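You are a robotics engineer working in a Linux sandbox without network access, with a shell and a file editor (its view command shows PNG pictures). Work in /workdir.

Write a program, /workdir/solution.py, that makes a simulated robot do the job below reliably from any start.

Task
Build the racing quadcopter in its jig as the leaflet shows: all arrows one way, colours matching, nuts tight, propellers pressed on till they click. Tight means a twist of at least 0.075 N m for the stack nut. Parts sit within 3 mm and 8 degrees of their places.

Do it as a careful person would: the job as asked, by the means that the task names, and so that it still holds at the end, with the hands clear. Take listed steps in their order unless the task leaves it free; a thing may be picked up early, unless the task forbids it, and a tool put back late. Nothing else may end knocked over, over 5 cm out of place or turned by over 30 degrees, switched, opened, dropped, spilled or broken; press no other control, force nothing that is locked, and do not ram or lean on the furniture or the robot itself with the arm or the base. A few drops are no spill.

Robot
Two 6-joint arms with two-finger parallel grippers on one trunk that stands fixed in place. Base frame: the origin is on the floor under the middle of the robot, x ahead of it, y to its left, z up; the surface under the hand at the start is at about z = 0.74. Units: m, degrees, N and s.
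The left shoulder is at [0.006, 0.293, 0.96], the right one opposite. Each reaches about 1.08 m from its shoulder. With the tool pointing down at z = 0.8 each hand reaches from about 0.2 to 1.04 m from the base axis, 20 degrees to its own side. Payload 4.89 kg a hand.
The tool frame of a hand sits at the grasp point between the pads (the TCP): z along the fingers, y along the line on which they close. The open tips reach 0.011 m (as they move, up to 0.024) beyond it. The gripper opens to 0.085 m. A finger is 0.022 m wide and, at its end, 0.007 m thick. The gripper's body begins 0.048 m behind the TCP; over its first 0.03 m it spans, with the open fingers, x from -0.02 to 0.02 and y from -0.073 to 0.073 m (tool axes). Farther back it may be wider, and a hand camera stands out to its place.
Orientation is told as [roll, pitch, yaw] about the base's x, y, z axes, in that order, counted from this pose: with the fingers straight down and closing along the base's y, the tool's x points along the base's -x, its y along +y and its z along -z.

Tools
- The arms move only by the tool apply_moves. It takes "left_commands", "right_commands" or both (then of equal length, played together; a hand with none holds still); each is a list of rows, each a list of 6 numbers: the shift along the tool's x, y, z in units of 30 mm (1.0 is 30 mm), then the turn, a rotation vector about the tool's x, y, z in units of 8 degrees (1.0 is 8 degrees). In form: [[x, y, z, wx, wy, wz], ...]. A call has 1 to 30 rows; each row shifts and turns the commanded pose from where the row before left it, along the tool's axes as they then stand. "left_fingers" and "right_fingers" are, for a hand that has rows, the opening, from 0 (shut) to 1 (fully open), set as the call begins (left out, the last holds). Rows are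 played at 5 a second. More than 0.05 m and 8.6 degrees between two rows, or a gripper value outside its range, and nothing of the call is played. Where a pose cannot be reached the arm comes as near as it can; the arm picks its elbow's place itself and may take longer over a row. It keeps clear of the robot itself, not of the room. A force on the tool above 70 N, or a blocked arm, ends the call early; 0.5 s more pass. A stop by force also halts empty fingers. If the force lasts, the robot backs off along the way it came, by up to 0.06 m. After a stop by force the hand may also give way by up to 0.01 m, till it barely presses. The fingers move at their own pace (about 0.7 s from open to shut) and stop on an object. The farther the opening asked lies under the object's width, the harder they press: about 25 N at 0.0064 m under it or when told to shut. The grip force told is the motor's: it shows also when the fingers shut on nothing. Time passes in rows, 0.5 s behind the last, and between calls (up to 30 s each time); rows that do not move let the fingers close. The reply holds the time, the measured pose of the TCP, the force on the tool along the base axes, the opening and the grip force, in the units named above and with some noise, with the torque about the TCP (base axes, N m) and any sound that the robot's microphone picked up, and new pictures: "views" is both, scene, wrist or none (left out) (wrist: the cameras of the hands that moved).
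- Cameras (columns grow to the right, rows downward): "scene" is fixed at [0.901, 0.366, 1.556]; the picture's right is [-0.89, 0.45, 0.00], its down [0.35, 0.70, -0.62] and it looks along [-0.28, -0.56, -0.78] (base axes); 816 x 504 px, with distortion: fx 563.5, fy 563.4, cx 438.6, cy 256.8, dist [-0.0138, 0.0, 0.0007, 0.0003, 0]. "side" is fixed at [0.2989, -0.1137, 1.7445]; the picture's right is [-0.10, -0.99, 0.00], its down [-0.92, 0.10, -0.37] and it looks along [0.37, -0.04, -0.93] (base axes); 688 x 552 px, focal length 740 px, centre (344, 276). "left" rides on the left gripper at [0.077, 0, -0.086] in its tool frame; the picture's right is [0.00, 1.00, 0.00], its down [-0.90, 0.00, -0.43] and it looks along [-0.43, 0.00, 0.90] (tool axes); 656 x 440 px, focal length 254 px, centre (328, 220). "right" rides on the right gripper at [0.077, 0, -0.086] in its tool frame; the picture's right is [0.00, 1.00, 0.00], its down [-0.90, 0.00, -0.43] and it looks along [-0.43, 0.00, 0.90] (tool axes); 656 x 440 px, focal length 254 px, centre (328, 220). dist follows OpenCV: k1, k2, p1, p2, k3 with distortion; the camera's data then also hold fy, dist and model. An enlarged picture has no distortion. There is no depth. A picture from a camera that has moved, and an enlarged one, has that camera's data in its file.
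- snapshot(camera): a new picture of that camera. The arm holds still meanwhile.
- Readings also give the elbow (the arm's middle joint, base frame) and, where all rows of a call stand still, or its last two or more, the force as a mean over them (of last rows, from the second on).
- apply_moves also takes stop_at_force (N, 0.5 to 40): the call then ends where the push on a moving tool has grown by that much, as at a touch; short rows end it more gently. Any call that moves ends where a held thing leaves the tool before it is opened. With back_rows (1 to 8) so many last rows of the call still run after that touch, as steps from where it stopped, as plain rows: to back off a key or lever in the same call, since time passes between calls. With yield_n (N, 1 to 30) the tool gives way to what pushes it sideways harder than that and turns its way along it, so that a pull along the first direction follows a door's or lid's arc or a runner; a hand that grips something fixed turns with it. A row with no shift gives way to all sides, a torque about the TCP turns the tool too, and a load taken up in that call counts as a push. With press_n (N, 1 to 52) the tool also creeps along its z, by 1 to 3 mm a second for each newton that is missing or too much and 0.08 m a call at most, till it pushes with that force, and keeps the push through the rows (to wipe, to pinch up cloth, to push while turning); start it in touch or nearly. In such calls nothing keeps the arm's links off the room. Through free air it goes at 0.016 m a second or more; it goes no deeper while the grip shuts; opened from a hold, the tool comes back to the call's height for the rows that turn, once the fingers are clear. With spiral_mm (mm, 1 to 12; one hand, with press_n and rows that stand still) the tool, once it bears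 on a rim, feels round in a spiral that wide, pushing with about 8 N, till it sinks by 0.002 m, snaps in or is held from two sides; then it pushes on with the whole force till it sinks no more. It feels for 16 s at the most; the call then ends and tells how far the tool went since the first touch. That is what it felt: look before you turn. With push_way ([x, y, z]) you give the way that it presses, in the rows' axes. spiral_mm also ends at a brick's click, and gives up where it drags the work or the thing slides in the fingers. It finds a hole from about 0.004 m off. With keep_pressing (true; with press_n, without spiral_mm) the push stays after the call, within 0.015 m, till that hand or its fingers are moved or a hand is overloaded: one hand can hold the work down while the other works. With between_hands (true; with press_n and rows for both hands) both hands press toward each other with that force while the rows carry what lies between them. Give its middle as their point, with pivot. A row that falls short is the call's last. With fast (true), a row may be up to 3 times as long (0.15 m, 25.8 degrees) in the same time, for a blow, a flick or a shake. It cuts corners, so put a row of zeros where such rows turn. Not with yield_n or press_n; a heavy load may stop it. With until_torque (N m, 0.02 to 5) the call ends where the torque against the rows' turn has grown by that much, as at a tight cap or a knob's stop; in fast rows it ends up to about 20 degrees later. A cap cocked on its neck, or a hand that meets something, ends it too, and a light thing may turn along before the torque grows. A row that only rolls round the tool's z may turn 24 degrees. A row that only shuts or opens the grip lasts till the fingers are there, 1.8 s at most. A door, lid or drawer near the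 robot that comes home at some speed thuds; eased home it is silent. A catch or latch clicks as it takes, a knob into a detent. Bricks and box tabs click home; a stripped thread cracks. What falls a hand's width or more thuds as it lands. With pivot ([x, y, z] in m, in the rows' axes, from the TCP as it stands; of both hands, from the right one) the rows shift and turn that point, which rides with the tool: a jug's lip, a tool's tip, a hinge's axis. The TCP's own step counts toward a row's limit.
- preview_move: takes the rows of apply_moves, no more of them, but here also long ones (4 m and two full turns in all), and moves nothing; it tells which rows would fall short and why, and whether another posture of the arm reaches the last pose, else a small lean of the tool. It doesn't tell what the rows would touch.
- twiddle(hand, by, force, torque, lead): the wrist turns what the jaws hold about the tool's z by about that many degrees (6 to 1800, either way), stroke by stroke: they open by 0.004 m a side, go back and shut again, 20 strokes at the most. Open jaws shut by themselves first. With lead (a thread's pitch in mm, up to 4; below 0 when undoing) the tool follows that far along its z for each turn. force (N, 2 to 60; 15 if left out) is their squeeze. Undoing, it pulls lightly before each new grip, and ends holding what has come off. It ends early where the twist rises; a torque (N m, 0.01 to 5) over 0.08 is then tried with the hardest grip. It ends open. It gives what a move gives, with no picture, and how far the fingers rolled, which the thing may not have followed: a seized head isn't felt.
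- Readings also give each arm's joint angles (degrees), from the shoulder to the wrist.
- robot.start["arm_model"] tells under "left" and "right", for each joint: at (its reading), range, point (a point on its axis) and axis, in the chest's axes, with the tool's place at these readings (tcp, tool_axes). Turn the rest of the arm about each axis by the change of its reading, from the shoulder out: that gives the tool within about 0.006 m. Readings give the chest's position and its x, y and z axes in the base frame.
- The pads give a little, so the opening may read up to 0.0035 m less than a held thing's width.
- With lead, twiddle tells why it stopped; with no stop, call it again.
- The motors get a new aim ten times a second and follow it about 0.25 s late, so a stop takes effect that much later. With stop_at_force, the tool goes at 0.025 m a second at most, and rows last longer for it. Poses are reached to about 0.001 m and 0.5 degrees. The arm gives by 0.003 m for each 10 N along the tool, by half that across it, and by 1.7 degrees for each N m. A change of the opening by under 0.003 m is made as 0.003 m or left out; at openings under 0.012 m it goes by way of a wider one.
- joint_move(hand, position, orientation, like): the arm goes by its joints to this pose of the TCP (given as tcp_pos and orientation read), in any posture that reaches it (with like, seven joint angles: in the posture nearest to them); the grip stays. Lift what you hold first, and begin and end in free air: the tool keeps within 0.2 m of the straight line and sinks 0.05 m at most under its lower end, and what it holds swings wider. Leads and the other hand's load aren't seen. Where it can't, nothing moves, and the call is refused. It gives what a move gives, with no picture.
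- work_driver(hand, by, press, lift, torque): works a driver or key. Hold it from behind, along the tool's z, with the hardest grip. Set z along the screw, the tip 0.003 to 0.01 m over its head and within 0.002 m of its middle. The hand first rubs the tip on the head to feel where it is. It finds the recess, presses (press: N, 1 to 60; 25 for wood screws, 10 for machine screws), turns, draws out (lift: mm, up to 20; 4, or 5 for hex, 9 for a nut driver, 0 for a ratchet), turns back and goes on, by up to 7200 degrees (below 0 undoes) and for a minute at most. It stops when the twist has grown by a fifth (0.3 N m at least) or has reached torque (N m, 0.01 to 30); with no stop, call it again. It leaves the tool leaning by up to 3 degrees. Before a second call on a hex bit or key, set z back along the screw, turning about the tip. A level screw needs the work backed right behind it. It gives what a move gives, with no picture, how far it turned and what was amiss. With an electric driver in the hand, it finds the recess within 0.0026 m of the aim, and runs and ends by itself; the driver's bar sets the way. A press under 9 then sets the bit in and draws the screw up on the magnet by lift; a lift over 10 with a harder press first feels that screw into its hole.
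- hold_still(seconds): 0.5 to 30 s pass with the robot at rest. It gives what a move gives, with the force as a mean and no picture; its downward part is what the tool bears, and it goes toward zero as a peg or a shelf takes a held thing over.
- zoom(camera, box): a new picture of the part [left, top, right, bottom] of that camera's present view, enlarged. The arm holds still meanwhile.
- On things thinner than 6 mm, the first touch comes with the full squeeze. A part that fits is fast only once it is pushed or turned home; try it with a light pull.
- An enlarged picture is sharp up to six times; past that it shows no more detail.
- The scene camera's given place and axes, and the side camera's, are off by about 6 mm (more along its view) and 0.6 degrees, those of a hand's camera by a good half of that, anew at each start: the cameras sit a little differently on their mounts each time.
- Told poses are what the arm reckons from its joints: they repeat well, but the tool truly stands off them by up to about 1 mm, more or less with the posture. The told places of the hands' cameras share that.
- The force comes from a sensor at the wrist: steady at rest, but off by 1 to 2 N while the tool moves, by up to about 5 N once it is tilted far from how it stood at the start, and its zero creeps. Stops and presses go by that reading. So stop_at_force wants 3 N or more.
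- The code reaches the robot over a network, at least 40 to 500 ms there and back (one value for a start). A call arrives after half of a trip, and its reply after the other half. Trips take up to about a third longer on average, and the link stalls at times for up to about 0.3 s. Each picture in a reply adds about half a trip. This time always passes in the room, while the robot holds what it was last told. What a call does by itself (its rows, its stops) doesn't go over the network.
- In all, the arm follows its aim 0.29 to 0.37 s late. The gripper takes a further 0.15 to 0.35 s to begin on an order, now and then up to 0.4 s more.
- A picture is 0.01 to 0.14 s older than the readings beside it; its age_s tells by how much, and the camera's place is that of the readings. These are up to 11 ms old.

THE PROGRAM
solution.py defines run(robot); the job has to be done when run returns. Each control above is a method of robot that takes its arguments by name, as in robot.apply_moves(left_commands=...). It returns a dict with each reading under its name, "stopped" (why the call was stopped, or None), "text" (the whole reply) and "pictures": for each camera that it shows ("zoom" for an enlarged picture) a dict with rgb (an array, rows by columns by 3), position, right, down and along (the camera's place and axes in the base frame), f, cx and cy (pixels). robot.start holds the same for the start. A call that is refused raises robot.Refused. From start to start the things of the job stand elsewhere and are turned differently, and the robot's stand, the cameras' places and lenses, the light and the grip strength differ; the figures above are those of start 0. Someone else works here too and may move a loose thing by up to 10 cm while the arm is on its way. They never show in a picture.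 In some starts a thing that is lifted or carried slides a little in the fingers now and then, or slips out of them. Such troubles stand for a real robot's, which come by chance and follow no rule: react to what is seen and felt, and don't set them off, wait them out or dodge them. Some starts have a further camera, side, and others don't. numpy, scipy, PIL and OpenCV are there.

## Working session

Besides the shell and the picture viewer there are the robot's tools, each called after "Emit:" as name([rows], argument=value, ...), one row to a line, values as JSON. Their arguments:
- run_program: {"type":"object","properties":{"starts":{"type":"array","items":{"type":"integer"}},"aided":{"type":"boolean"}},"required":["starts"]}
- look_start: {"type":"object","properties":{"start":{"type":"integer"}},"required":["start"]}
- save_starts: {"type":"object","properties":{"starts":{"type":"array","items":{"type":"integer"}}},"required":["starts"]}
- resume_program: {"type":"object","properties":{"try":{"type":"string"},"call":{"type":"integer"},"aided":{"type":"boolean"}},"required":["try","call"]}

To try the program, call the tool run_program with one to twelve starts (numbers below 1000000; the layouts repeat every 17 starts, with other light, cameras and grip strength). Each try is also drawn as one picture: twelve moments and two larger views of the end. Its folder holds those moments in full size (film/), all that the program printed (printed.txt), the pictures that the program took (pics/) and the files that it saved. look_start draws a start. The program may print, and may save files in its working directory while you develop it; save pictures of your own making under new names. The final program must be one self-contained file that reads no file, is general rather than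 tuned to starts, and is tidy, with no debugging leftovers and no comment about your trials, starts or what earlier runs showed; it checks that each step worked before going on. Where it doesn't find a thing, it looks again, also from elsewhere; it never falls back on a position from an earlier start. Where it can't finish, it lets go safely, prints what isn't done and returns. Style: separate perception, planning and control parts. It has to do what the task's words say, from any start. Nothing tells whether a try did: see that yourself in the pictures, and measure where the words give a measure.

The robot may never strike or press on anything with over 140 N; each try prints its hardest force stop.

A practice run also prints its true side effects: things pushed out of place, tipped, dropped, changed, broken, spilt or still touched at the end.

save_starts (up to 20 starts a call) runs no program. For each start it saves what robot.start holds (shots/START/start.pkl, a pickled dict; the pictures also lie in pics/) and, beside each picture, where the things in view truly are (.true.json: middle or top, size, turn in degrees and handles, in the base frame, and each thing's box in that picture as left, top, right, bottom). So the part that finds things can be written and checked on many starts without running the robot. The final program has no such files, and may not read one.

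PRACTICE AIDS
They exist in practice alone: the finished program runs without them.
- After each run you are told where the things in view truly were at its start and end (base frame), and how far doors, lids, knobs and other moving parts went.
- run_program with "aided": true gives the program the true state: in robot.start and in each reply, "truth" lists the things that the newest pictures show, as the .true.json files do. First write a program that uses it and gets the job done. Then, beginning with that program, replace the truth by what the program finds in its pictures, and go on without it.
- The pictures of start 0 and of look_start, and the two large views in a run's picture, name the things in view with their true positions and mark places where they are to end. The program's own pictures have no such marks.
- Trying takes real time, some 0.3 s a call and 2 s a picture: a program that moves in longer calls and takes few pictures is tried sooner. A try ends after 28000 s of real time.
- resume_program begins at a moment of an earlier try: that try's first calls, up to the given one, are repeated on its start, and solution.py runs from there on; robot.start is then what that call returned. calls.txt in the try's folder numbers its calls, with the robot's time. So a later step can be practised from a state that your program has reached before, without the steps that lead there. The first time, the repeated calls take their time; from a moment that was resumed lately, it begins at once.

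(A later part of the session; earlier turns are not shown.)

```bash
cd /workdir; cat src/80_build.py
```

```text
# ======================================================================================
# Control: taking the parts and fitting them
# ======================================================================================

SURE_SHARE = 0.7            # of an outline that has to meet edges for a part to count as seen
NUT_TORQUE, NUT_PITCH, NUT_TRAVEL = 0.1, 0.8, 4.6
PRESS_FORCE = 26.0
STAND_OFF = 50.0            # from where a board in the fingers does not hide the screws
TURNS_IN_HAND = [pose(yaw=swing) @ leaning(pivot) for swing in (0, -4, 4, -8, 8, -12, 12)
                 for pivot in (0, -6, 6, -12, 12) if abs(swing) + abs(pivot) <= 14]


class Builder:
    """Fills the seats one after the other."""

    def __init__(self, link):
        self.link = link
        self.scout = Scout(link)
        self.rescuer = Rescuer(self.scout)
        self.room, self.hand = self.scout.room, self.scout.right
        self.seats = leaflet_seats()
        self.fitted, self.model = [], []

    def build(self):
        self.scout.begin([seat.kind for seat in self.seats])
        self.model = finished_model(self.seats, self.scout.jig)
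        self.rescuer.remember()
        self.clear_way()
        for seat in self.seats:
            if seat.kind in PROPELLER.values() and self.fitted[-1].kind is NUT:
                self.square_up()
            thing = self.fill(seat)
            thing.frame, thing.fixed = levelled(thing.frame, self.place(seat)[2, 3]), True
            self.room.things.append(thing)
            self.fitted.append(thing)
            self.rescuer.remember()

    def withdraw(self):
        """Puts down whatever a hand still holds, and takes both hands clear."""
        for hand in (self.hand, self.scout.left):
            with contextlib.suppress(Trouble, Slip):
                if hand.load:
                    self.rescuer.put_back(hand)
            with contextlib.suppress(Trouble, Slip):
                if hand.load:
                    hand.ease_to(raised(hand.aim, self.room.table - hand.aim[2, 3]), 4.0)
                    self.let_go(hand, hand.load.thing)
                self.scout.park(hand)

    def carrier(self, seat):
        return self.scout.jig if seat.carrier is None else self.fitted[seat.carrier]

    def place(self, seat):
        return self.carrier(seat).frame @ seat.frame

    def fill(self, seat):
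        """Fits a part to the seat, and returns it.

        A part that was felt to get tight or heard to click is never taken off again."""
        is_fastened = seat.kind is NUT or seat.kind in PROPELLER.values()
        for _ in range(14):
            slipped = False
            try:
                turn = self.fetch(seat)
                if turn is None:
                    continue
                thing = self.hand.load.thing
                if self.put_on(seat, turn) and (self.sits(thing, seat) or is_fastened):
                    return thing
                if self.hand.load:
                    self.rescuer.put_back(self.hand)
            except Slip as slip:
                thing, slipped = slip.args[0], True
                note("SLIP", thing.kind.name, thing.frame)
            may_sit = thing.kind is seat.kind and not is_fastened
            thing = self.rescuer.recover(thing.kind, thing.middle, not slipped,
                                         [self.place(seat)] if may_sit else [])
            if thing:
                return thing
        raise Trouble(f"a {seat.kind.name} could not be fitted")

    def candidates(self, kind):
        """The loose parts of a kind, the nearest first; doubtful ones only for want of others."""
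        if not self.room.loose(kind):
            self.room.update(self.scout.survey(70.0))
        if not self.room.loose(kind):
            self.rescuer.recover(kind, self.scout.jig.middle)
        things = self.room.loose(kind)
        least = min(SURE_MERIT, things[0].merit)
        return sorted((thing for thing in things if thing.merit >= least),
                      key=lambda thing: apart(thing.frame, self.scout.jig.frame))

    def fetch(self, seat):
        """Takes a part for the seat, and tells the turn at which to put it on.

        Tells None where it first had to look again or to move a part within reach."""
        things, place = self.candidates(seat.kind), self.place(seat)
        for thing in things:
            grasp = plan_fitting(self.room, self.hand.arm, thing, thing.frame, place)
            if grasp:
                taken = self.take(self.scout.use(self.hand), thing, grasp.frame)
                return grasp.turn if taken else None
        if not any(self.shift(thing, self.room, place) for thing in things):
            self.room.things.remove(things[0])
            thing = self.rescuer.find(seat.kind, things[0].middle, carefully=True)
            carefully = self.rescuer.stand_up(thing, [])
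            self.rescuer.recover(seat.kind, thing.middle, carefully)
        return None

    def shift(self, thing, later, place):
        """Moves a part to where it can be taken in the later room. Tells whether it found a way."""
        hands = {hand.arm: hand for hand in (self.hand, self.scout.left)}
        grasps = any_grasps(self.room, list(hands), thing)
        plan = plan_shift(later, self.hand.arm, thing, grasps, place)
        if plan:
            hand = self.scout.use(hands[plan.arm])
            note("SHIFT", thing.kind.name, f"{hand.side} {f6(thing.frame)} {f6(plan.frame)} {f6(plan.spot)}")
            if self.take(hand, thing, plan.frame):
                self.put_down(hand, plan.spot)
        return plan is not None

    def clear_way(self):
        """Moves those parts away from the jig that the parts before them would shut in."""
        for thing in [thing for thing in self.room.things if not thing.fixed]:
            last = max(index for index, seat in enumerate(self.seats) if seat.kind is thing.kind)
            later = self.room.together_with(self.model[:last])
            if apart(thing.frame, self.scout.jig.frame) < 220.0 and thing in self.room.things \
                    and thing.merit > SURE_MERIT and not any_grasps(later, [self.hand.arm], thing):
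                try:
                    self.shift(thing, later, self.model[last].frame)
                except Slip:
                    self.rescuer.recover(thing.kind, thing.middle)

    def find_again(self, thing):
        """Deals with a loose part that was not as it had been seen."""
        if thing.merit < SURE_MERIT:
            self.room.dismiss(thing)
        else:
            self.room.things.remove(thing)
            self.room.map_strange(self.scout.look_around(thing.middle))
            self.rescuer.recover(thing.kind, thing.middle, carefully=True)

    def confirm(self, hand, thing):
        """Measures a loose part from close by. Tells whether it stands as it was taken to."""
        kind = thing.kind
        view = hand.look(thing.extent(12.0))
        spread = [5, 5, 0.05, 0, 0, 5 if kind.symmetry else 0]
        fit = refine([view], kind.outline, thing.frame, spread, (7.0, 5.0, 3.0, *FINE_REACHES),
                     about=pose(kind.grip.x))
        note("CONFIRM", kind.name, inverse(thing.frame) @ fit.frame, fit)
        if fit.share < SURE_SHARE or not (kind is SLEEVE or is_upright(view, kind, fit.frame)):
            return False
        thing.frame, thing.merit = fit.frame, 1.0
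        thing.tint = (thing.tint + paint_of(view, kind, fit.frame)) / 2
        for twins in (MOTOR_ARM.values(), PROPELLER.values()):
            if kind in twins:
                thing.kind = min(twins, key=lambda twin: paint_error(thing.tint, twin.colour))
        return True

    def take(self, hand, thing, grasp):
        """Closes the fingers on a loose part. Tells whether they hold it."""
        kind, grip = thing.kind, thing.kind.grip
        hand.travel(raised(thing.frame @ grasp, 55.0), grip.width + GRASP_GAP)
        if self.confirm(hand, thing):
            if thing.kind is not kind:
                return False
            goal = thing.frame @ grasp
            over_it = 22.0 if kind is BOTTOM_PLATE else kind.core.top + 4.0
            hand.move(raised(goal, over_it), stride=20.0)
            hand.ease_to(goal, 5.0)
            if hand.pose[2, 3] < goal[2, 3] + 2.0:
                hand.set_fingers(0.0)
                if -4.5 < hand.width - grip.width < 2.0:
                    self.room.things.remove(thing)
                    held = inverse(hand.pose) @ thing.frame
                    centring = pose(y=-apply(held, [grip.x, 0.0, 0.0])[1])
                    hand.load = Load(thing, centring @ held, grip.width)
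                    self.measure_grasp(hand)
                    ways = exits(self.room, thing)
                    way_out = plan_exit(self.room, hand.arm, hand.aim, grip.width, ways) or []
                    hand.move(*way_out, stride=4.0, stop_at_force=8.0)
                    return True
                hand.set_fingers(grip.width + GRASP_GAP)
            hand.move(raised(hand.aim, 55.0))
        self.find_again(thing)
        return False

    def measure_grasp(self, hand):
        """Measures where the fingers have pushed a part that still stands on the table."""
        thing, frame, _ = hand.load
        kind, view = thing.kind, hand.look(thing.extent(5.0))
        spread = [1.5, 1.5, 0.05, 0, 0, 2 if kind.symmetry else 0]
        fit = refine([view], kind.outline, view.hand @ frame, spread, FINE_REACHES,
                     about=pose(kind.grip.x))
        note("GRASP", kind.name, inverse(view.hand @ frame) @ fit.frame, fit)
        if fit.share > 0.5:
            hand.load = hand.load._replace(frame=inverse(view.hand) @ fit.frame)

    def measure_load(self, view):
        """Measures how the part has slid in the fingers. Tells whether it is fit to be put on."""
        hand, (thing, frame, _) = self.hand, self.hand.load
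        kind = thing.kind
        pads = inverse(frame) @ pose(z=5.0 - tip_depth(kind.grip.width))

        def fitted(slide, spread):
            start = view.hand @ frame @ pads @ slide @ inverse(pads)
            return refine([view], kind.outline, start, spread, (5, 3, *FINE_REACHES), about=pads)

        fit = fitted(pose(), [0.3, 0.3, 4, 1, 2, 1] if kind.symmetry else [0.3, 0.3, 4, 0, 0, 0])
        if fit.share < 0.8:
            spread = [2, 0.5, 3, 2, 4, 3] if kind.symmetry else [1.5, 0.3, 3, 0, 0, 0]
            other = best_of(fitted(pose(z=-drop) @ turn, spread) for drop in (0.0, 6.0)
                            for turn in (TURNS_IN_HAND if kind.symmetry else [pose()]))
            fit = other if other.share > fit.share + 0.08 else fit
        note("HELD", kind.name, inverse(view.hand @ frame) @ fit.frame, fit)
        if fit.share > 0.6:
            hand.load = hand.load._replace(frame=inverse(view.hand) @ fit.frame)
        return fit.share > 0.6 and tilt_of(hand.load.frame) < DROOP

    def measure_carrier(self, view, seat):
        """Measures the thing that carries the seat. Tells whether it is where it belongs."""
        carrier, (thing, frame, _) = self.carrier(seat), self.hand.load
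        blinds = self.room.blinds(carrier) + blinds_of(thing.kind, view.hand @ frame)
        swings = (0.0, -2.0, 2.0) if seat.carrier else (0.0,)
        starts = [carrier.frame @ pose(*offset) @ pose(20.0, yaw=swing) @ pose(-20.0)
                  for offset in 3.0 * spiral(24) for swing in swings]
        spread = [1, 1, 0.3 if seat.carrier else 0.8, 0, 0, 0.7]
        fit = best_of(refine([view], carrier.kind.outline, start, spread, FINE_REACHES, blinds,
                             pose(*seat.frame[:3, 3])) for start in starts)
        note("TARGET", carrier.kind.name, inverse(carrier.frame @ seat.frame) @ fit.frame @ seat.frame, fit)
        if fit.share > 0.5:
            carrier.frame = levelled(fit.frame, carrier.frame[2, 3])
        return fit.share > 0.5

    def let_go(self, hand, thing):
        """Opens the fingers and lifts them off the part."""
        if hand.load:
            thing.frame, hand.load = hand.pose @ hand.load.frame, None
        hand.set_fingers(max(hand.width, thing.kind.grip.width + RELEASE_GAP))
        hand.move(raised(hand.aim, 55.0), stride=15.0)

    def put_down(self, hand, spot):
        thing, goal = hand.load.thing, spot @ inverse(hand.load.frame)
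        hand.travel(raised(goal, 16.0))
        hand.ease_to(raised(goal, -3.0), 4.0)
        self.let_go(hand, thing)
        thing.frame = levelled(thing.frame, self.room.table)
        self.room.things.append(thing)

    def load_extent(self):
        return extent_of(self.hand.load.thing.kind, self.hand.pose @ self.hand.load.frame, 2.0)

    def surroundings(self, seat):
        """Points that a picture should take in for the seat's carrier to be measured."""
        if seat.carrier == 0:
            screw_ends = [(x, y, z) for x, y in SCREWS for z in (35.0, 56.0)]
            return apply(self.carrier(seat).frame, screw_ends)
        if seat.carrier is None:
            return apply(self.place(seat), [(60.0 * a, 35.0 * b, 0.0) for a, b in CORNERS])
        return apply(self.place(seat), [(20.0 * a, 20.0 * b, 0.0) for a, b in CORNERS])

    def put_on(self, seat, turn):
        """Brings the held part onto its seat, makes it fast and lets go. Tells whether it did."""
        hand, kind, thing = self.hand, seat.kind, self.hand.load.thing
        hover = seat.entry + max(14.0, 0.22 * kind.reach)
        hole = SCREW_HOLE if kind in MOTOR_ARM.values() else np.zeros(3)

        def goal(height=0.0):
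            return self.place(seat) @ pose(z=height, yaw=turn) @ inverse(hand.load.frame)

        for attempt in range(4):
            lookout = goal(hover) @ pose(STAND_OFF if kind in BOARDS else 0.0)
            if attempt:
                hand.move(raised(hand.aim, lookout[2, 3] - hand.aim[2, 3]), stride=8.0)
            hand.travel(lookout)
            view = hand.look(np.concatenate([self.load_extent(), self.surroundings(seat)]))
            if not self.measure_load(view) or not self.measure_carrier(view, seat):
                return False
            if kind in BOARDS:
                hand.move(goal(hover))
            hand.settle(goal(seat.entry + 3.0), apply(hand.load.frame, hole))
            if kind in MOTOR_ARM.values() and not self.threads(goal(seat.entry - 6.0)):
                continue
            hand.ease_to(goal(-3.0), 4.0 if kind is NUT else 8.0)
            note("DEPTH", kind.name, inverse(goal()) @ hand.pose)
            if hand.pose[2, 3] - goal()[2, 3] < (NUT_TRAVEL + 1.0 if kind is NUT else 2.5):
                fast = self.fasten(seat)
                self.let_go(hand, thing)
                return fast
        return False

    def threads(self, goal):
        """Lowers a motor arm just past a screw's end. Tells whether the screw is in its hole.

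        If it is not, the arm tips up in the fingers too lightly for that to be felt."""
        hand, load = self.hand, self.hand.load
        hand.ease_to(goal, 8.0)
        self.measure_load(hand.look(self.load_extent()))
        rise = (apply(hand.load.frame, SCREW_HOLE) - apply(load.frame, SCREW_HOLE))[2]
        note("THREAD", load.thing.kind.name, f"{rise:.1f}")
        if rise < 3.0:
            hand.load = load
        return rise < 3.0

    def fasten(self, seat):
        if seat.kind is NUT:
            return self.tighten(self.place(seat))
        return seat.kind not in PROPELLER.values() or self.press_home(seat)

    def tighten(self, place):
        """Screws the nut in the hand down. Tells whether it ran down its thread and got tight."""
        hand = self.hand
        hand.load.thing.frame, hand.load = place, None
        for count in range(6):
            reply = self.link.call("twiddle", hand=hand.side, by=720, force=15, torque=NUT_TORQUE,
                                   lead=NUT_PITCH)
            hand.aim = hand.pose
            if "torque" in (reply["stopped"] or ""):
                return count > 0 and hand.width > NUT.grip.width
            hand.move(pose(*place[:2, 3], hand.aim[2, 3], yaw_of(hand.aim)))
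        return False

    def square_up(self):
        """Pinches the top plate square, as turning the nuts drags the stack round in the jig."""
        hand, grip = self.scout.use(self.hand), TOP_PLATE.grip
        plate = next(thing for thing in self.model if thing.kind is TOP_PLATE)
        goals = [raised(plate.frame, 5.0) @ grasp_frame(grip, turn) for turn in grip.turns]
        goal = min(goals, key=lambda frame: abs(hand.arm.roll(frame)))
        if spacing(self.room, hand.arm, goal, grip.width + GRASP_GAP):
            hand.travel(raised(goal, 40.0), grip.width + GRASP_GAP)
            hand.settle(raised(goal, 12.0), np.zeros(3))
            if not hand.ease_to(goal, 5.0):
                hand.set_fingers(0.0)
            note("SQUARE", "", inverse(goal) @ hand.pose)
            self.let_go(hand, plate)
            self.rescuer.remember()

    def press_home(self, seat):
        """Presses the propeller on, at need again with shut fingers. Tells whether it clicked."""
        hand, thing = self.hand, self.hand.load.thing
        thing.frame, hand.load = hand.pose @ hand.load.frame, None
        if hand.press(PRESS_FORCE):
            self.straighten(seat)
            return True
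        self.let_go(hand, thing)
        top = apply(thing.frame, [0.0, 0.0, thing.kind.core.top + tip_depth(0.0)])
        touch = pose(*top, yaw_of(hand.aim))
        hand.move(raised(touch, 8.0), opening=0.0, stride=8.0)
        hand.ease_to(raised(touch, -4.0), 4.0)
        clicked = hand.press(PRESS_FORCE + 6.0)
        hand.move(raised(hand.aim, 10.0))
        return clicked

    def straighten(self, seat):
        """Swings a motor arm, by its propeller, back to the middle of its play on the screws."""
        hand, arm, place, before = self.hand, self.carrier(seat), self.place(seat), self.hand.pose
        aside = (inverse(place) @ self.model[len(self.fitted)].frame)[0, 3]
        hand.ease_to(pose(*aside * place[:2, 0]) @ hand.aim, 7.0)
        note("STRAIGHT", arm.kind.name, f"{aside:.1f} {(hand.pose - before)[:2, 3] @ place[:2, 0]:.1f}")
        arm.frame = pose(*(hand.pose - before)[:2, 3]) @ arm.frame

    def sits(self, thing, seat):
        """Measures a part that was just let go. Tells whether the picture shows it on its seat."""
        kind, place = seat.kind, self.place(seat)
        view = self.hand.look(np.vstack([extent_of(kind, place, 6.0), self.surroundings(seat)]))
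        nearby = [pose(yaw=turn) for turn in range(-90, 90, 5)] if kind in PROPELLER.values() \
            else [pose(*offset) for offset in 3.5 * spiral(12)]
        spread = [1, 1, 2, 1, 1, 1.5] if kind.symmetry else [0.6, 0.6, 2, 0, 0, 0]
        fit = best_of(refine([view], kind.outline, start, spread, (3.0, *FINE_REACHES),
                             self.room.blinds(), pose(kind.grip.x))
                      for start in (levelled(thing.frame, place[2, 3]), *place @ nearby))
        note("SEAT", kind.name, inverse(place) @ fit.frame, fit)
        if fit.share > 0.5:
            thing.frame = fit.frame
        return fit.share > 0.5 and lies_at(thing, place)


def run(robot):
    builder = Builder(Link(robot))
    try:
        builder.build()
    except Exception as trouble:        # whatever went wrong, the hands still have to let go
        left = ", ".join(seat.kind.name for seat in builder.seats[len(builder.fitted):])
        print(f"Stopped by {trouble!r}. Not fitted: {left or 'nothing'}.")
        note("ERROR", __import__("traceback").format_exc())
    builder.withdraw()
```

```bash
cd /workdir; cat src/75_rescue.py src/70_scout.py
```

```text
# ======================================================================================
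# Control: bringing a stray part back onto the table, the right way up
# ======================================================================================

JIG_WATCH = 150.0
DRAG_FORCE = 4.0


class Rescuer:
    """Finds a part that has fallen, takes it up as it lies and stands it on the table."""

    def __init__(self, scout):
        self.scout, self.room = scout, scout.room
        self.earlier = None

    def remember(self):
        """Takes the pictures of the jig against which a fallen part will show."""
        self.earlier = self.scout.watch(self.scout.jig.middle, JIG_WATCH)

    def seek_on_jig(self, kind, seats):
        middle = self.scout.jig.middle
        views = self.scout.watch(middle, JIG_WATCH)
        return locate(self.room, kind, views, self.earlier, middle, JIG_WATCH + 20.0, seats)

    def seek_at(self, kind, point):
        half = min(kind.reach + 60.0, JIG_WATCH)
        return locate(self.room, kind, self.scout.watch(point, half), None, point, half)

    def sightings(self, kind, near, carefully, seats):
        """Looks for a stray ever farther from where it was last. One that was let go carefully,
        and not over the jig, is first looked for right there."""
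        from_jig = np.hypot(*(near - self.scout.jig.middle)[:2])
        if carefully and from_jig > JIG_WATCH:
            yield self.seek_at(kind, near)
        if from_jig < 350.0:
            yield self.seek_on_jig(kind, seats)
        tried = []
        for shift, count in ((None, 3), (0.0, 8), (70.0, 8)):
            views = self.scout.look_around(near) if shift is None else self.scout.survey(shift)
            self.room.map_strange(views)
            note("ODD", kind.name, np.round(self.room.odd_places(near)).tolist())
            for place in self.room.odd_places(near)[:count]:
                if sum(np.hypot(*(place - other)) < 30.0 for other in tried) < 2:
                    tried.append(place)
                    yield self.seek_at(kind, place)
            if shift is not None:
                yield self.seek_on_jig(kind, seats)

    def find(self, kind, near, carefully, seats=()):
        thing = next(filter(None, self.sightings(kind, near, carefully, seats)), None)
        if thing is None:
            raise Trouble(f"a {kind.name} was not found")
        self.room.explain(thing)
        return thing

    def recover(self, kind, near, carefully=False, seats=()):
        """Makes a stray a loose part again. If it lies on one of the seats, returns it instead."""
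        spurned = []
        for _ in range(10):
            thing = self.find(kind, near, carefully, seats)
            if any(lies_at(thing, seat) for seat in seats):
                return thing
            if lies_at(thing, levelled(thing.frame, min(self.room.table, thing.frame[2, 3]))):
                self.room.things.append(Thing(kind, levelled(thing.frame, self.room.table)))
                return None
            carefully = self.stand_up(thing, spurned)
            near = thing.middle
        raise Trouble(f"a fallen {kind.name} could not be stood up")

    def stand_up(self, thing, spurned):
        """Tries to move a stray to a free spot, as upright as can be, or at least into the open.

        Tells False if it slipped."""
        rooms, hands = (self.room, self.room.without_loose()), (self.scout.right, self.scout.left)
        for room, hand in itertools.product(rooms, hands):
            pinch = plan_pinch(room, hand.arm, thing, spurned)
            setting = plan_setting(self.room, hand.arm, thing, pinch) if pinch else None
            if setting is not None:
                note("RESCUE", thing.kind.name, f"{hand.side} {f6(pinch.hand)} {f6(setting)} {slant(setting @ pinch.held):.0f} cant {tilt_of(inverse(thing.frame) @ pinch.hand @ pinch.held):.0f} out {len(pinch.way_out)}")
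                try:
                    if self.take_up(self.scout.use(hand), thing, pinch):
                        self.set_down(hand, setting, pinch.opening)
                    else:
                        spurned.append(pinch.hand)
                except Slip:
                    return False
                return True
        for room, hand in itertools.product(rooms, hands):
            plan = plan_drag(room, hand.arm, thing, spurned)
            if plan:
                note("DRAG", thing.kind.name, f"{hand.side} {f6(plan[0])} {plan[1].round().tolist()}")
                self.drag(self.scout.use(hand), *plan)
                spurned.append(plan[0])
                return True
        raise Trouble(f"no way was found to take up a fallen {thing.kind.name}")

    def drag(self, hand, start, way):
        """Rests the shut fingers on a stray and draws it along."""
        hand.travel(raised(start, 25.0), 0.0)
        hand.settle(raised(start, 8.0), [0.0, 0.0, -tip_depth(0.0)])
        hand.ease_to(raised(start, -2.0), 3.0)
        low = raised(hand.aim, -ARM_GIVE * DRAG_FORCE)
        hand.move(low, pose(*way) @ low, stride=3.0, stop_at_force=3.0 * DRAG_FORCE)
        hand.move(raised(hand.aim, 6.0), raised(hand.aim, 60.0), stride=12.0)

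    def take_up(self, hand, thing, pinch):
        """Closes the fingers on a stray and lifts it a little. Tells whether they hold it."""
        goal = pinch.hand
        top = apply(thing.frame, thing.kind.surface.points)[:, 2].max()
        rise = max(top + 6.0 - apply(goal, hand_skin(round(pinch.opening)))[:, 2].min(), 12.0)
        above = drawn_back(goal, rise / math.hypot(goal[2, 0], goal[2, 2]))
        hand.travel(raised(above, 30.0), pinch.opening)
        hand.move(above, stride=15.0)
        hand.ease_to(goal, 4.0)
        if np.abs(step_of(inverse(goal) @ hand.pose)).max() < 3.0:
            hand.set_fingers(0.0)
            if -4.5 < hand.width - pinch.width < 3.5:
                hand.load = Load(thing, inverse(hand.pose) @ goal @ pinch.held, pinch.width)
                clear = raised([goal, *pinch.way_out][-1], 16.0)
                if not hand.move(*pinch.way_out, clear, stride=4.0, stop_at_force=8.0):
                    return True
                hand.load = None
                hand.ease_to(raised(hand.aim, goal[2, 3] - hand.aim[2, 3]), 8.0)
                above = hand.aim @ inverse(goal) @ above
            hand.set_fingers(pinch.opening)
        hand.move(above, raised(above, 30.0), stride=15.0)
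        return False

    def set_down(self, hand, setting, opening):
        thing = hand.load.thing
        hand.travel(raised(setting, 12.0 + 0.25 * thing.kind.reach))
        hand.ease_to(raised(setting, -6.0), 4.0)
        thing.frame, hand.load = hand.pose @ hand.load.frame, None
        hand.set_fingers(opening)
        hand.move(hand.aim @ pose(z=45.0), stride=15.0)
        hand.move(raised(hand.aim, 60.0))

    def put_back(self, hand):
        """Puts the part in the hand down on a free spot."""
        thing, frame, width = hand.load
        hand.move(raised(hand.aim, 40.0), stride=10.0)
        thing.frame = hand.pose @ frame
        pinch = Pinch(hand.pose, frame, width, width + GRASP_GAP, [])
        setting = plan_setting(self.room, hand.arm, thing, pinch)
        if setting is None:
            raise Trouble(f"no free spot was found for a {thing.kind.name}")
        self.set_down(hand, setting, pinch.opening)
# ======================================================================================
# Control: getting to know the table
# ======================================================================================

NOMINAL_TABLE = 740.0
TILE_ROWS, TILE_COLUMNS = (400.0, 600.0, 800.0, 1000.0), (-620.0, -300.0, 20.0, 320.0)
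TILE_HALF, TILE_HEIGHT = (145.0, 215.0), 420.0
WATCH_OFFSETS = ((50.0, 160.0, 280.0), (-170.0, 0.0, 280.0), (50.0, -160.0, 280.0))


class Scout:
    """Looks over the table with both hands, one at a time, and keeps the room up to date."""

    def __init__(self, link):
        self.room = Room(NOMINAL_TABLE)
        self.right, self.left = (Hand(link, side, self.room) for side in ("right", "left"))
        self.jig = None

    def rest_pose(self, hand):
        return pose(400.0, hand.arm.base[1], self.room.table + 360.0)

    def park(self, hand):
        if np.linalg.norm(hand.aim[:3, 3] - self.rest_pose(hand)[:3, 3]) > 10.0:
            hand.travel(self.rest_pose(hand), FULL_OPENING)

    def use(self, hand):
        """Makes room for a hand by parking the other."""
        self.park(self.left if hand is self.right else self.right)
        return hand

    def begin(self, kinds):
        for hand in (self.left, self.right):
            hand.move(raised(hand.aim, max(0.0, self.rest_pose(hand)[2, 3] - hand.aim[2, 3])))
        wide = self.map_relief(self.use(self.right), 560.0, -330.0)
        self.find_jig()
        self.feel_height()
        self.calibrate_camera(self.right, wide)
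        views = self.tile_views(self.right, 0.0)
        self.calibrate_camera(self.left, self.map_relief(self.use(self.left), 620.0, 200.0))
        self.take_stock(views + self.tile_views(self.left, 0.0), kinds)

    def take_stock(self, views, kinds):
        """Finds the parts that are needed. Whatever else lies on the table is clutter."""
        room = self.room
        room.update(views)
        if any(sum(thing.merit > SURE_MERIT for thing in room.loose(kind)) < kinds.count(kind)
               for kind in kinds):
            room.update(views + self.survey(70.0))
        for kind in PARTS:
            note("STOCK", kind.name, [round(thing.merit, 2) for thing in room.loose(kind)])
            for thing in room.loose(kind)[kinds.count(kind):]:
                if thing.merit < SURE_MERIT:
                    room.dismiss(thing)
        room.mark_clutter()

    def map_relief(self, hand, x, y):
        """Looks for tall things and walls round a point. Returns the wide pictures that it took."""
        table = self.room.table
        frame = eye_pose((x, y, table + 450.0), (x + 340.0, y, table + 120.0), 0.0)
        views = []
        for aside in (-20.0, 20.0):
            hand.move(frame @ pose(y=aside), opening=FULL_OPENING)
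            views.append(hand.look())
        hand.move(eye_pose((x, y, table + TILE_HEIGHT), (x, y, table), 0.0))
        views.append(hand.look())
        hand.table_tint = commonest_tint([hand.look(self.tile(x, y, 250.0, 300.0))])
        for view in views:
            view.table_tint = hand.table_tint
        self.room.set_relief(hand.side, views)
        return views

    def tile(self, x, y, half_x, half_y):
        return [(x + i * half_x, y + j * half_y, self.room.table) for i, j in CORNERS]

    def look_down(self, hand, x, y, half, height):
        hand.travel(viewpoint(self.room, hand.arm, (x, y, self.room.table), (0.0, 0.0, height)),
                    FULL_OPENING)
        return hand.look(self.tile(x, y, *half))

    def find_jig(self):
        """Looks over the table for the jig, first where the right hand works best."""
        places = itertools.product((650.0, 500.0, 800.0), (-200.0, -400.0, 0.0, -600.0, 200.0))
        for x, y in places:
            view = self.look_down(self.right, x, y, (220.0, 300.0), 450.0)
            found = search(view, [JIG], self.room.table)
            self.jig = max(found, key=lambda thing: thing.merit, default=None)
            if self.jig and self.jig.merit > 0.8:
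                self.jig.fixed = True
                self.room.things.append(self.jig)
                return
        raise Trouble("the jig was not found")

    def feel_height(self):
        """Touches the jig's bed, which tells how high the table stands in the arm's reckoning."""
        hand, reach = self.right, JIG_BED + tip_depth(0.0)
        touch = pose(*self.jig.frame[:3, 3]) @ pose(z=reach)
        hand.travel(raised(touch, 25.0), 0.0)
        if not hand.ease_to(raised(touch, -20.0), 4.0):
            raise Trouble("the jig's bed was not felt")
        self.room.table = hand.pose[2, 3] - reach
        self.jig.frame = levelled(self.jig.frame, self.room.table)

    def calibrate_camera(self, hand, wide):
        """Finds where the hand's camera truly sits, and maps its wide pictures anew with that."""
        middle, heading = raised(self.jig.frame, 15.0)[:3, 3], hand.arm.heading(self.jig.frame)
        views = []
        for yaw, lean in ((-140, 0), (-70, -20), (0, 15), (70, -20), (140, 0)):
            frames = (pose(*middle, heading) @ leaning(-back) @ pose(yaw=yaw)
                      @ leaning(share * lean) @ pose(17.0, 0.0, height)
                      for back in (0, 12, 24, 36) for height in (155, 200) for share in (1.0, 0.4))
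            frame = next((frame for frame in frames if is_open(self.room, hand.arm, frame)), None)
            if frame is not None:
                hand.travel(frame, FULL_OPENING)
                views.append(hand.look(self.jig.extent()))
        correction, jig_frame, share = calibrate(views, self.jig.frame)
        note("CALIB", hand.side, f"{len(views)} {share:.2f} {np.round(step_of(correction), 2).tolist()} {f6(jig_frame)}")
        if len(views) < 3 or share < 0.7:
            raise Trouble(f"the {hand.side} camera could not be calibrated on the jig")
        hand.correction = correction
        for view in wide:
            view.frame = view.hand @ CAMERA @ correction
        self.room.set_relief(hand.side, wide)
        note("WALLS", hand.side, sorted({(round(math.degrees(math.atan2(a[1], a[0]))), round(o)) for a, o in self.room.walls}))
        if hand is self.right:
            self.jig.frame = jig_frame

    def tile_views(self, hand, shift):
        """Pictures of that half of the table which is on the hand's side."""
        views = []
        for index, y in enumerate(TILE_COLUMNS[:2] if hand is self.right else TILE_COLUMNS[2:]):
            for x in TILE_ROWS[::-1] if index else TILE_ROWS:
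                middle = np.array([[x - shift, y - 1.5 * shift]])
                if self.room.wall_gap(middle) > -60.0:
                    views.append(self.look_down(hand, *middle[0], TILE_HALF, TILE_HEIGHT))
        return views

    def survey(self, shift):
        """Pictures of the whole table, with the tiles shifted that far."""
        return [view for hand in (self.left, self.right)
                for view in self.tile_views(self.use(hand), shift)]

    def watch(self, point, half):
        """Three pictures, from three sides, of what lies within half of a point on the table."""
        hand, views = self.use(self.right), []
        middle = np.array([point[0], point[1], self.room.table + 20.0])
        for offset in WATCH_OFFSETS:
            hand.travel(viewpoint(self.room, hand.arm, middle, offset), FULL_OPENING)
            views.append(hand.look(middle + [(half * a, half * b, 0.0) for a, b in CORNERS]))
        return views

    def look_around(self, point):
        """Pictures of what lies within two hands' breadth or so of a point."""
        hand = self.use(self.right)
        return [self.look_down(hand, point[0] + ahead, point[1], TILE_HALF, 360.0)
                for ahead in (-70.0, 70.0)]
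```

```bash
cd /workdir; cat dev/x_drop.py dev/x_nook.py dev/t_cases.py dev/x_cases.py
```

```text
# practice only: lets parts fall at random moments of their carry
_P_DROP=0.25
_D=dict(rng=None,plan=None,done=set())
_put_on=Builder.put_on; _play=Hand.play
def _put(self,seat,turn):
    if _D['rng'] is None: _D['rng']=np.random.default_rng(int(self.link.robot.start['pictures']['scene']['rgb'].sum()))
    n=len(self.fitted); r=_D['rng']
    if n not in _D['done']:
        _D['done'].add(n)
        if r.random()<(_P_DROP if seat.kind not in (NUT,SLEEVE) else .2): _D['plan']=[0 if r.random()<.3 else 1, min(1.,r.uniform(.25,1.3))]
    try: return _put_on(self,seat,turn)
    finally: _D['plan']=None
def _pl(self,steps,opening=None,**o):
    p=_D['plan']
    if p and self.load:
        if p[0]: p[0]-=1
        else:
            _D['plan']=None; k=max(0,round(p[1]*len(steps))-2)
            if k: _play(self,steps[:k])
            thing,frame,width=self.load; self.load=None
            _play(self,(steps[k:k+3]+[np.zeros(6)]*3)[:3],width+6.)
            thing.frame=self.pose@frame; note('DROP',thing.kind.name,f'{p[1]:.2f}')
            self.move(raised(self.aim,60.)); raise Slip(thing)
    return _play(self,steps,opening,**o)
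Builder.put_on=_put; Hand.play=_pl
# practice only: leaves parts in awkward places on and beside the jig
_P_NOOK=0.3
_K=dict(rng=None,done=set()); _put_on2=Builder.put_on
def _put2(self,seat,turn):
    if _K['rng'] is None: _K['rng']=np.random.default_rng(7+int(self.link.robot.start['pictures']['scene']['rgb'].sum()))
    n=len(self.fitted); r=_K['rng']; hand=self.hand; kind=seat.kind
    if n not in _K['done']:
        _K['done'].add(n)
        small=kind in (NUT,SLEEVE); prop=kind in PROPELLER.values()
        if r.random()<(_P_NOOK*1.3 if small or prop else _P_NOOK*.7):
            s=r.choice([-1,1],2)
            if small: x,y=[(42,20),(8,42),(18,42),(63,40),(60,12)][r.integers(5)]; yaw=r.uniform(0,360)
            elif prop: x,y,yaw=[(50,109,0),(109,40,90),(60,55,r.uniform(0,180)),(0,60,0)][r.integers(4)]
            else: x,y,yaw=r.uniform(0,60),r.uniform(0,60),r.uniform(0,360)
            for more in (0,180,90,-90):
                goal=self.scout.jig.frame@pose(s[0]*x,s[1]*y,0,yaw+more)@pose(-kind.grip.x)@inverse(hand.load.frame)
                if hand.arm.reaches(goal,15) and abs(hand.arm.roll(goal))<120: break
            hand.travel(raised(goal,92.)); hand.ease_to(raised(goal,3.),2.5)
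            thing,frame,width=hand.load; hand.load=None
            hand.move(raised(hand.aim,3.)); hand.set_fingers(width+5.)
            thing.frame=hand.pose@frame; note('DROP',kind.name,f'nook {s[0]*x:.0f} {s[1]*y:.0f} z {thing.frame[2,3]-self.room.table:.0f}')
            hand.move(raised(hand.aim,70.)); raise Slip(thing)
    return _put_on2(self,seat,turn)
Builder.put_on=_put2
"""t_cases.py PATTERN RUNS: reruns locate on the saved cases whose kind matches"""
exec(open('/workdir/dev/lib.py').read())
import re
OUT=[]
def note(tag,name,txt=None,fit=None): OUT.append(f'{re.sub(r"[.][0-9]*([],])",r"\1",txt)} s {fit.share:.2f}')
pat=sys.argv[1]
for run in sys.argv[2:]:
    run,_,only=run.partition(':')
    C,P=cases(run); L=None
    for i,c in enumerate(C):
        if not re.search(pat,c['kind']) or (only and str(i) not in only.split(',')): continue
        L=L or loadlog(run); OUT.clear(); t0=time.time()
        r=locate(room_of(c['room']),KINDS[c['kind']],[view_of(L[p]) for p in c['pics']],c['ref'] and [view_of(L[p]) for p in c['ref']],c['middle'],c['half'],c.get('seats',()))
        print(run[4:],i,c['kind'][:14],'jig' if c['ref'] else 'tab','OK' if r else '--',*OUT,f'{time.time()-t0:.0f}s',flush=True)
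# practice only: keeps what locate and the rescue planners were given
_locate=locate; _CASES=[]; _PLANS=[]; _look=Hand.look; _stand=Rescuer.stand_up
def _room(r): return dict(things=[(t.kind.name,t.frame.copy(),t.merit,t.tint,t.fixed) for t in r.things],tall=r.tall.copy(),strange=r.strange.copy(),seen=r.seen.copy(),clutter=r.clutter.copy(),walls=list(r.walls),lain=list(r.lain),table=r.table)
def _lk(self,points=None):
    v=_look(self,points); v.index=len(_LOG)-1; return v
Hand.look=_lk
def locate(room,kind,views,earlier,middle,half,seats=()):
    note('CASE',kind.name,len(_CASES))
    _CASES.append(dict(kind=kind.name,pics=[v.index for v in views],ref=earlier and [v.index for v in earlier],room=_room(room),middle=middle,half=half,seats=seats))
    return _locate(room,kind,views,earlier,middle,half,seats)
def _st(self,thing,spurned):
    note('PLAN',thing.kind.name,len(_PLANS))
    _PLANS.append(dict(kind=thing.kind.name,frame=thing.frame.copy(),spurned=list(spurned),room=_room(self.room),model=self.scout.right.link.readings['arm_model'],chest=self.scout.right.link.readings['chest position']))
    return _stand(self,thing,spurned)
Rescuer.stand_up=_st
_save0=_save
def _save():
    import gzip; _save0(); _pk.dump((_CASES,_PLANS),gzip.open('cases.pkl.gz','wb',1))
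```

```bash
cd /workdir; export OMP_NUM_THREADS=1 OPENBLAS_NUM_THREADS=1; cat dev/lib.py | head -70; python3 dev/t_cases.py speed 031_start78:4,5 2>&1 | cut -c1-220
```

```text
"""exec(open('dev/lib.py').read()) gives the whole library plus picture helpers."""
import glob as _g, pickle, json, sys, time
for _f in sorted(_g.glob('/workdir/src/*.py')): exec(compile(open(_f).read(),_f,'exec'))
np.set_printoptions(suppress=True,linewidth=170,precision=2)
def f6(F): return np.round([*F[:3,3],yaw_of(F),*step_of(F@pose(yaw=-yaw_of(F)))[3:5]],2).tolist()
def gam(im,g=.6): return (255*(im/255.)**g).astype('u1')
def mont(ims,n,path='/tmp/m.png',scale=1):
    ims=[cv2.resize(i,None,fx=scale,fy=scale,interpolation=cv2.INTER_AREA) if scale!=1 else i for i in ims]; h=max(i.shape[0] for i in ims); w=max(i.shape[1] for i in ims)
    ims=[np.pad(i,((0,h-i.shape[0]),(0,w-i.shape[1]),(0,0))) for i in ims]
    while len(ims)%n: ims.append(ims[0]*0)
    cv2.imwrite(path,np.vstack([np.hstack(ims[i:i+n]) for i in range(0,len(ims),n)])[:,:,::-1])
def loadlog(run):
    L=pickle.load(open((_g.glob(f'/workdir/runs/{run}/log.pkl')+_g.glob(f'/workdir/runs/{run}*/log.pkl'))[0],'rb'))
    for l in L:
        if 'png' in l: l['pic']['rgb']=cv2.imdecode(l['png'],1)
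    return L
def view_of(l,corr=None):
    s=l.get('side','right')
    return View(l['pic'],1000*np.array(l['read'][s+'_tcp_pos']),l.get('correction',np.eye(4)) if corr is None else corr,1000*l['read'][s+'_grip_width'],l.get('table_tint'))
def draw(view,outline,F,im=None,col=(0,255,0),blinds=()):
    if im is None: im=gam(view.rgb,.7)
    e=outline.seen(view,F,blinds)
    for u in view.project(apply(F,e.points)):
        i,j=int(round(u[1])),int(round(u[0])); im[i:i+2,j]=col; im[i,j:j+2]=col
    return im
def ortho(v,F,hx,hy,res,grid=10):
    X,Y=np.meshgrid(np.arange(-hx,hx,res),np.arange(hy,-hy,-res))
    uv=v.project(apply(F,np.stack([X,Y,X*0],-1))).astype('f4')
    im=gam(cv2.remap(v.rgb,uv,None,cv2.INTER_LINEAR),.7)
    if grid:
        o=im.copy()
        for x in np.arange(-(hx//grid)*grid,hx,grid): o[:,min(int(round((x+hx)/res)),o.shape[1]-1)]=(255,255,0) if x==0 else (0,255,255)
        for y in np.arange(-(hy//grid)*grid,hy,grid): o[min(int(round((hy-y)/res)),o.shape[0]-1)]=(255,255,0) if y==0 else (0,255,255)
        im=(0.7*im+0.3*o).astype('u1')
    return im
def truth(n):
    out=[]
    for f in _g.glob(f'/workdir/shots/{n%17}/**/*.true.json',recursive=True):
        for t in json.load(open(f))['things']:
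            if not any(o['name']==t['name'] and o['centre']==t['centre'] for o in out): out.append(t)
    return out
def note(*a): pass
import gzip
KINDS={k.name:k for k in PARTS+[JIG]}
def room_of(d):
    r=Room(d['table']); r.things=[Thing(KINDS[n],f,m,t,fx) for n,f,m,t,fx in d['things']]
    r.tall,r.strange,r.seen,r.walls,r.lain=d['tall'],d['strange'],d['seen'],d['walls'],d['lain']; r.clutter=d.get('clutter',np.zeros(Room.SHAPE,bool)); return r
def cases(run): return pickle.load(gzip.open(f'/workdir/runs/{run}/cases.pkl.gz'))
def arms_of(p): return [Arm(p['model'][s],p['chest']) for s in ('right','left')]
def room_map(room,mid,half,extra=(),k=6):
    im=np.zeros((*Room.SHAPE,3),'u1'); im[room.seen]=60; im[room.strange]=(200,60,200); t=room.tall>0; im[t]=np.stack([np.clip(room.tall[t]*1.2,0,255)]*2+[0*room.tall[t]],1)
    i,j=room.cells(np.array(mid)); n=int(half/3); im=cv2.resize(np.pad(im,((n,n),(n,n),(0,0)))[i:i+2*n,j:j+2*n],None,fx=k,fy=k,interpolation=cv2.INTER_NEAREST)
    o=Room.CORNER+3*(np.array([i,j])-n-.5)
    for pts,col in [(apply(t.frame,t.kind.surface[0]),(0,255,0) if t.fixed else (0,200,255)) for t in room.things]+list(extra):
        for a,b in ((pts[:,:2]-o)/3*k).astype(int):
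            if 0<=a<len(im) and 0<=b<len(im): im[a,b]=col
    return im[::-1,::-1].copy()
start78 4 speed controll jig -- [717, -200, 774, 127, -97, -146] tilt 176 edges -0.09 filled 0.35 before 0.32 s 0.48 16s
start78 5 speed controll jig -- [716, -196, 779, -5, 146, -36] tilt 151 edges -0.05 filled 0.37 before 0.35 s 0.54 17s
```

```bash
cd /workdir; cat src/30_edges.py src/35_measure.py
```

```text
# ======================================================================================
# Perception: pictures, and fitting the parts' outlines to the edges in them
# ======================================================================================

class View:
    """A picture with its camera's pose and the boxes (the fingers) that hide things in it."""

    def __init__(self, picture, grasp_point, correction, opening, table_tint):
        left, _, right = np.linalg.svd(
            np.stack([picture["right"], picture["down"], picture["along"]], axis=1))
        self.hand = pose(*grasp_point)
        self.hand[:3, :3] = left @ right @ CAMERA[:3, :3].T
        self.frame = self.hand @ CAMERA @ correction
        self.blinds = placed_boxes(self.hand, finger_boxes(opening + 1.0, grow=1.0))
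        self.rgb = np.asarray(picture["rgb"])
        self.table_tint = table_tint
        self.f = float(picture["f"])
        self.centre = np.array([picture["cx"] - 0.5, picture["cy"] - 0.5])
        self._blurred = {}
        self._fields = {}

    def blurred(self, sigma):
        sigma = 0.7 * 2.0 ** max(0, round(math.log2(sigma / 0.7)))
        if sigma not in self._blurred:
            self._blurred[sigma] = cv2.GaussianBlur(self.rgb.astype(np.float32), (0, 0), sigma)
        return self._blurred[sigma]

    def field(self, sigma):
        sigma = 0.7 * 2.0 ** max(0, round(math.log2(sigma / 0.7)))
        if sigma not in self._fields:
            self._fields[sigma] = edge_field(self, sigma)
        return self._fields[sigma]

    def pixels(self, in_camera):
        return self.centre + self.f * in_camera[..., :2] / np.maximum(in_camera[..., 2:], 1.0)

    def project(self, points):
        return self.pixels(apply(inverse(self.frame), points))

    def on_level(self, pixels, z):
        """Where the rays through these pixels meet the level z."""
        flat = (np.asarray(pixels, float) - self.centre) / self.f
        rays = np.concatenate([flat, np.ones_like(flat[..., :1])], -1) @ self.frame[:3, :3].T
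        eye = self.frame[:3, 3]
        return eye + rays * ((z - eye[2]) / np.minimum(rays[..., 2:], -1e-3))

    def density(self, point):
        """Pixels for each mm at this point."""
        return self.f / max(apply(inverse(self.frame), point)[2], 1.0)

    def shows(self, points, blinds=(), border=3.0):
        height, width = self.rgb.shape[:2]
        uv = self.project(points)
        shown = ((uv > border) & (uv < [width - 1 - border, height - 1 - border])).all(-1)
        for frame, half in (*self.blinds, *blinds):
            local = inverse(frame)
            eye = apply(local, self.frame[:3, 3])
            rays = apply(local, points) - eye
            rays[np.abs(rays) < 1e-6] = 1e-6
            first, second = (-half - eye) / rays, (half - eye) / rays
            enter = np.minimum(first, second).max(-1)
            leave = np.maximum(first, second).min(-1)
            shown &= ~((enter < leave) & (enter < 1.0) & (leave > 0.0))
        return shown

    def sample(self, pixels, sigma=0.7):
        flat = np.asarray(pixels, np.float32).reshape(-1, 2)
        rows = -(-len(flat) // 1024)
        grid = np.zeros((rows * 1024, 2), np.float32)
        grid[:len(flat)] = flat
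        colours = cv2.remap(self.blurred(sigma), grid.reshape(rows, 1024, 2), None,
                            cv2.INTER_LINEAR, borderMode=cv2.BORDER_REPLICATE)
        return colours.reshape(-1, 3)[:len(flat)].reshape(*np.shape(pixels)[:-1], 3)


def edge_strength(inner, outer, shade):
    """The contrast between the colours on an edge's two sides; shade tells the lighter side."""
    level = 0.5 * (inner + outer).mean(-1) + 25.0
    change = (inner - outer) / level[..., None]
    light = change.mean(-1)
    tint = inner / (inner.mean(-1, keepdims=True) + 12.0) \
        - outer / (outer.mean(-1, keepdims=True) + 12.0)
    strength = np.sqrt(light ** 2 + 0.5 * (tint ** 2).sum(-1))
    return np.where(light * shade < 0, 0.0, strength)


def seek_edges(view, pixels, normals, shade, reach):
    """For each pixel, how far along its normal the best edge lies, and how strong that is."""
    step = max(0.75, reach / 7.0)
    count = max(3, math.ceil(reach / step))
    offsets = step * np.arange(-count - 2, count + 3)
    tangents = normals[:, ::-1] * [1, -1]
    line = pixels[:, None] + offsets[None, :, None] * normals[:, None]
    profile = sum(view.sample(line + along * step * tangents[:, None], step)
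                  for along in (-3.0, -1.5, 0.0, 1.5, 3.0)) / 5.0
    strength = edge_strength(profile[:, :-2], profile[:, 2:], shade[:, None])
    before, middle, after = strength[:, :-2], strength[:, 1:-1], strength[:, 2:]
    offsets = offsets[2:-2]
    merit = np.sqrt(middle) * (1.0 - 0.5 * (offsets / offsets[-1]) ** 2)
    best = np.where((middle >= before) & (middle >= after), merit, 0.0).argmax(1)
    rows = np.arange(len(pixels))
    a, b, c = before[rows, best], middle[rows, best], after[rows, best]
    peak = (b >= a) & (b >= c)
    between = np.where(peak, 0.5 * (c - a) / np.maximum(2 * b - a - c, 1e-6), 0.0)
    return offsets[best] + step * between, np.where(peak, b, 0.0)


def image_edges(view, edges, frame):
    """The pixels and outward normals of edges that stand at frame in the camera's axes."""
    points = apply(frame, edges.points)
    pixels = view.pixels(points)
    tangents = unit(view.pixels(points + 0.1 * edges.tangents @ frame[:3, :3].T) - pixels)
    return pixels, tangents[:, ::-1] * [-1, 1]


Sighting = namedtuple("Sighting", "view outline blinds")


def fit_edges(sightings, frames, spread, reaches):
    """Finds the parameters with which each sighting's outline lies on its picture's edges.

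    frames(parameters) gives each outline's pose in its camera's axes. The parameters are
    expected within spread of zero; reaches are the widths of the search, round by round (mm).
    Returns the parameters, and for each point of the outlines whether it met an edge."""
    spread = np.asarray(spread, float)
    values = np.zeros(len(spread))
    met = np.zeros(1, bool)
    for reach in reaches:
        now = frames(values)
        varied = [frames(values + 1e-3 * row) for row in np.eye(len(values))]
        slopes, gaps, trust, fine = [], [], [], []
        for index, (view, outline, blinds) in enumerate(sightings):
            edges = outline.seen(view, view.frame @ now[index], blinds)
            if len(edges.points) < 4:
                continue
            pixels, normals = image_edges(view, edges, now[index])
            density = view.f / np.median(apply(now[index], edges.points)[:, 2])
            gap, strength = seek_edges(view, pixels, normals, edges.shade, reach * density)
            slope = [((view.pixels(apply(other[index], edges.points)) - pixels) * normals).sum(1)
                     for other in varied]
            slopes.append(np.stack(slope, 1) / 1e-3 / density)
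            gaps.append(gap / density)
            trust.append(np.clip((strength - FAINT_EDGE) / (3 * FAINT_EDGE), 0.0, 1.0))
            fine.append(np.full(len(gap), max(0.2 * reaches[-1], 0.5 / density)))
        if not gaps:
            return values, np.zeros(1, bool)
        slopes, gaps, trust, fine = map(np.concatenate, (slopes, gaps, trust, fine))
        change = np.zeros(len(values))
        for scale in (0.6, 0.4, 0.25, 0.15, 0.15):
            noise = np.maximum(scale * reach, fine)
            weight = trust / (1.0 + ((gaps - slopes @ change) / noise) ** 2) ** 2 / noise ** 2 / 3
            normal = slopes.T @ (slopes * weight[:, None]) + np.diag(spread ** -2.0)
            change = np.linalg.solve(normal, slopes.T @ (weight * gaps) - values / spread ** 2)
        values = values + change
        met = (np.abs(gaps - slopes @ change) < 3.2 * fine) & (trust > 0.1)
    return values, met
# ======================================================================================
# Perception: measuring a thing's pose, and calibrating a hand's camera
# ======================================================================================

FINE_REACHES = (2.0, 1.2, 0.8, 0.5, 0.4)

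# share is how much of the outline met edges, support by how many points that outweighs the rest.
Fit = namedtuple("Fit", "frame share support")


def refine(views, outline, frame, spread, reaches, blinds=(), about=pose(), slack=0.0):
    """Fits an outline near frame. spread is how far each of the six nudges may go in the axes
    about, which are given in the outline's, and slack how far the views may disagree."""
    spread = np.concatenate([spread, np.full(2 * len(views), slack)])
    free = np.flatnonzero(spread)
    starts = [inverse(view.frame) @ frame @ about for view in views]

    def steps(values):
        step = np.zeros(len(spread))
        step[free] = values
        return nudge(step[:6]) @ inverse(about), step[6:].reshape(-1, 2)

    def frames(values):
        change, shifts = steps(values)
        return [pose(*shift) @ start @ change for start, shift in zip(starts, shifts)]

    sightings = [Sighting(view, outline, blinds) for view in views]
    values, met = fit_edges(sightings, frames, spread[free], reaches)
    support = int(met.sum() - 1.5 * (~met).sum())
    return Fit(frame @ about @ steps(values)[0], float(met.mean()), support)


def best_of(fits):
    return max(fits, key=lambda fit: fit.support)


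def calibrate(views, jig_frame):
    """Fits the camera's true place on its hand, and the jig's pose, to several views of the jig."""
    def jig_at(values):
        return jig_frame @ pose(*values[6:])

    def frames(values):
        return [inverse(view.hand @ CAMERA @ nudge(values[:6])) @ jig_at(values) for view in views]

    sightings = [Sighting(view, JIG.outline, ()) for view in views]
    spread = [5, 5, 5, 0.7, 0.7, 0.7, 8, 8, 0.01, 2]
    values, met = fit_edges(sightings, frames, spread, (9, 7, 5, 3, 2, 1.2, 0.8, 0.6))
    return nudge(values[:6]), jig_at(values), float(met.mean())
```

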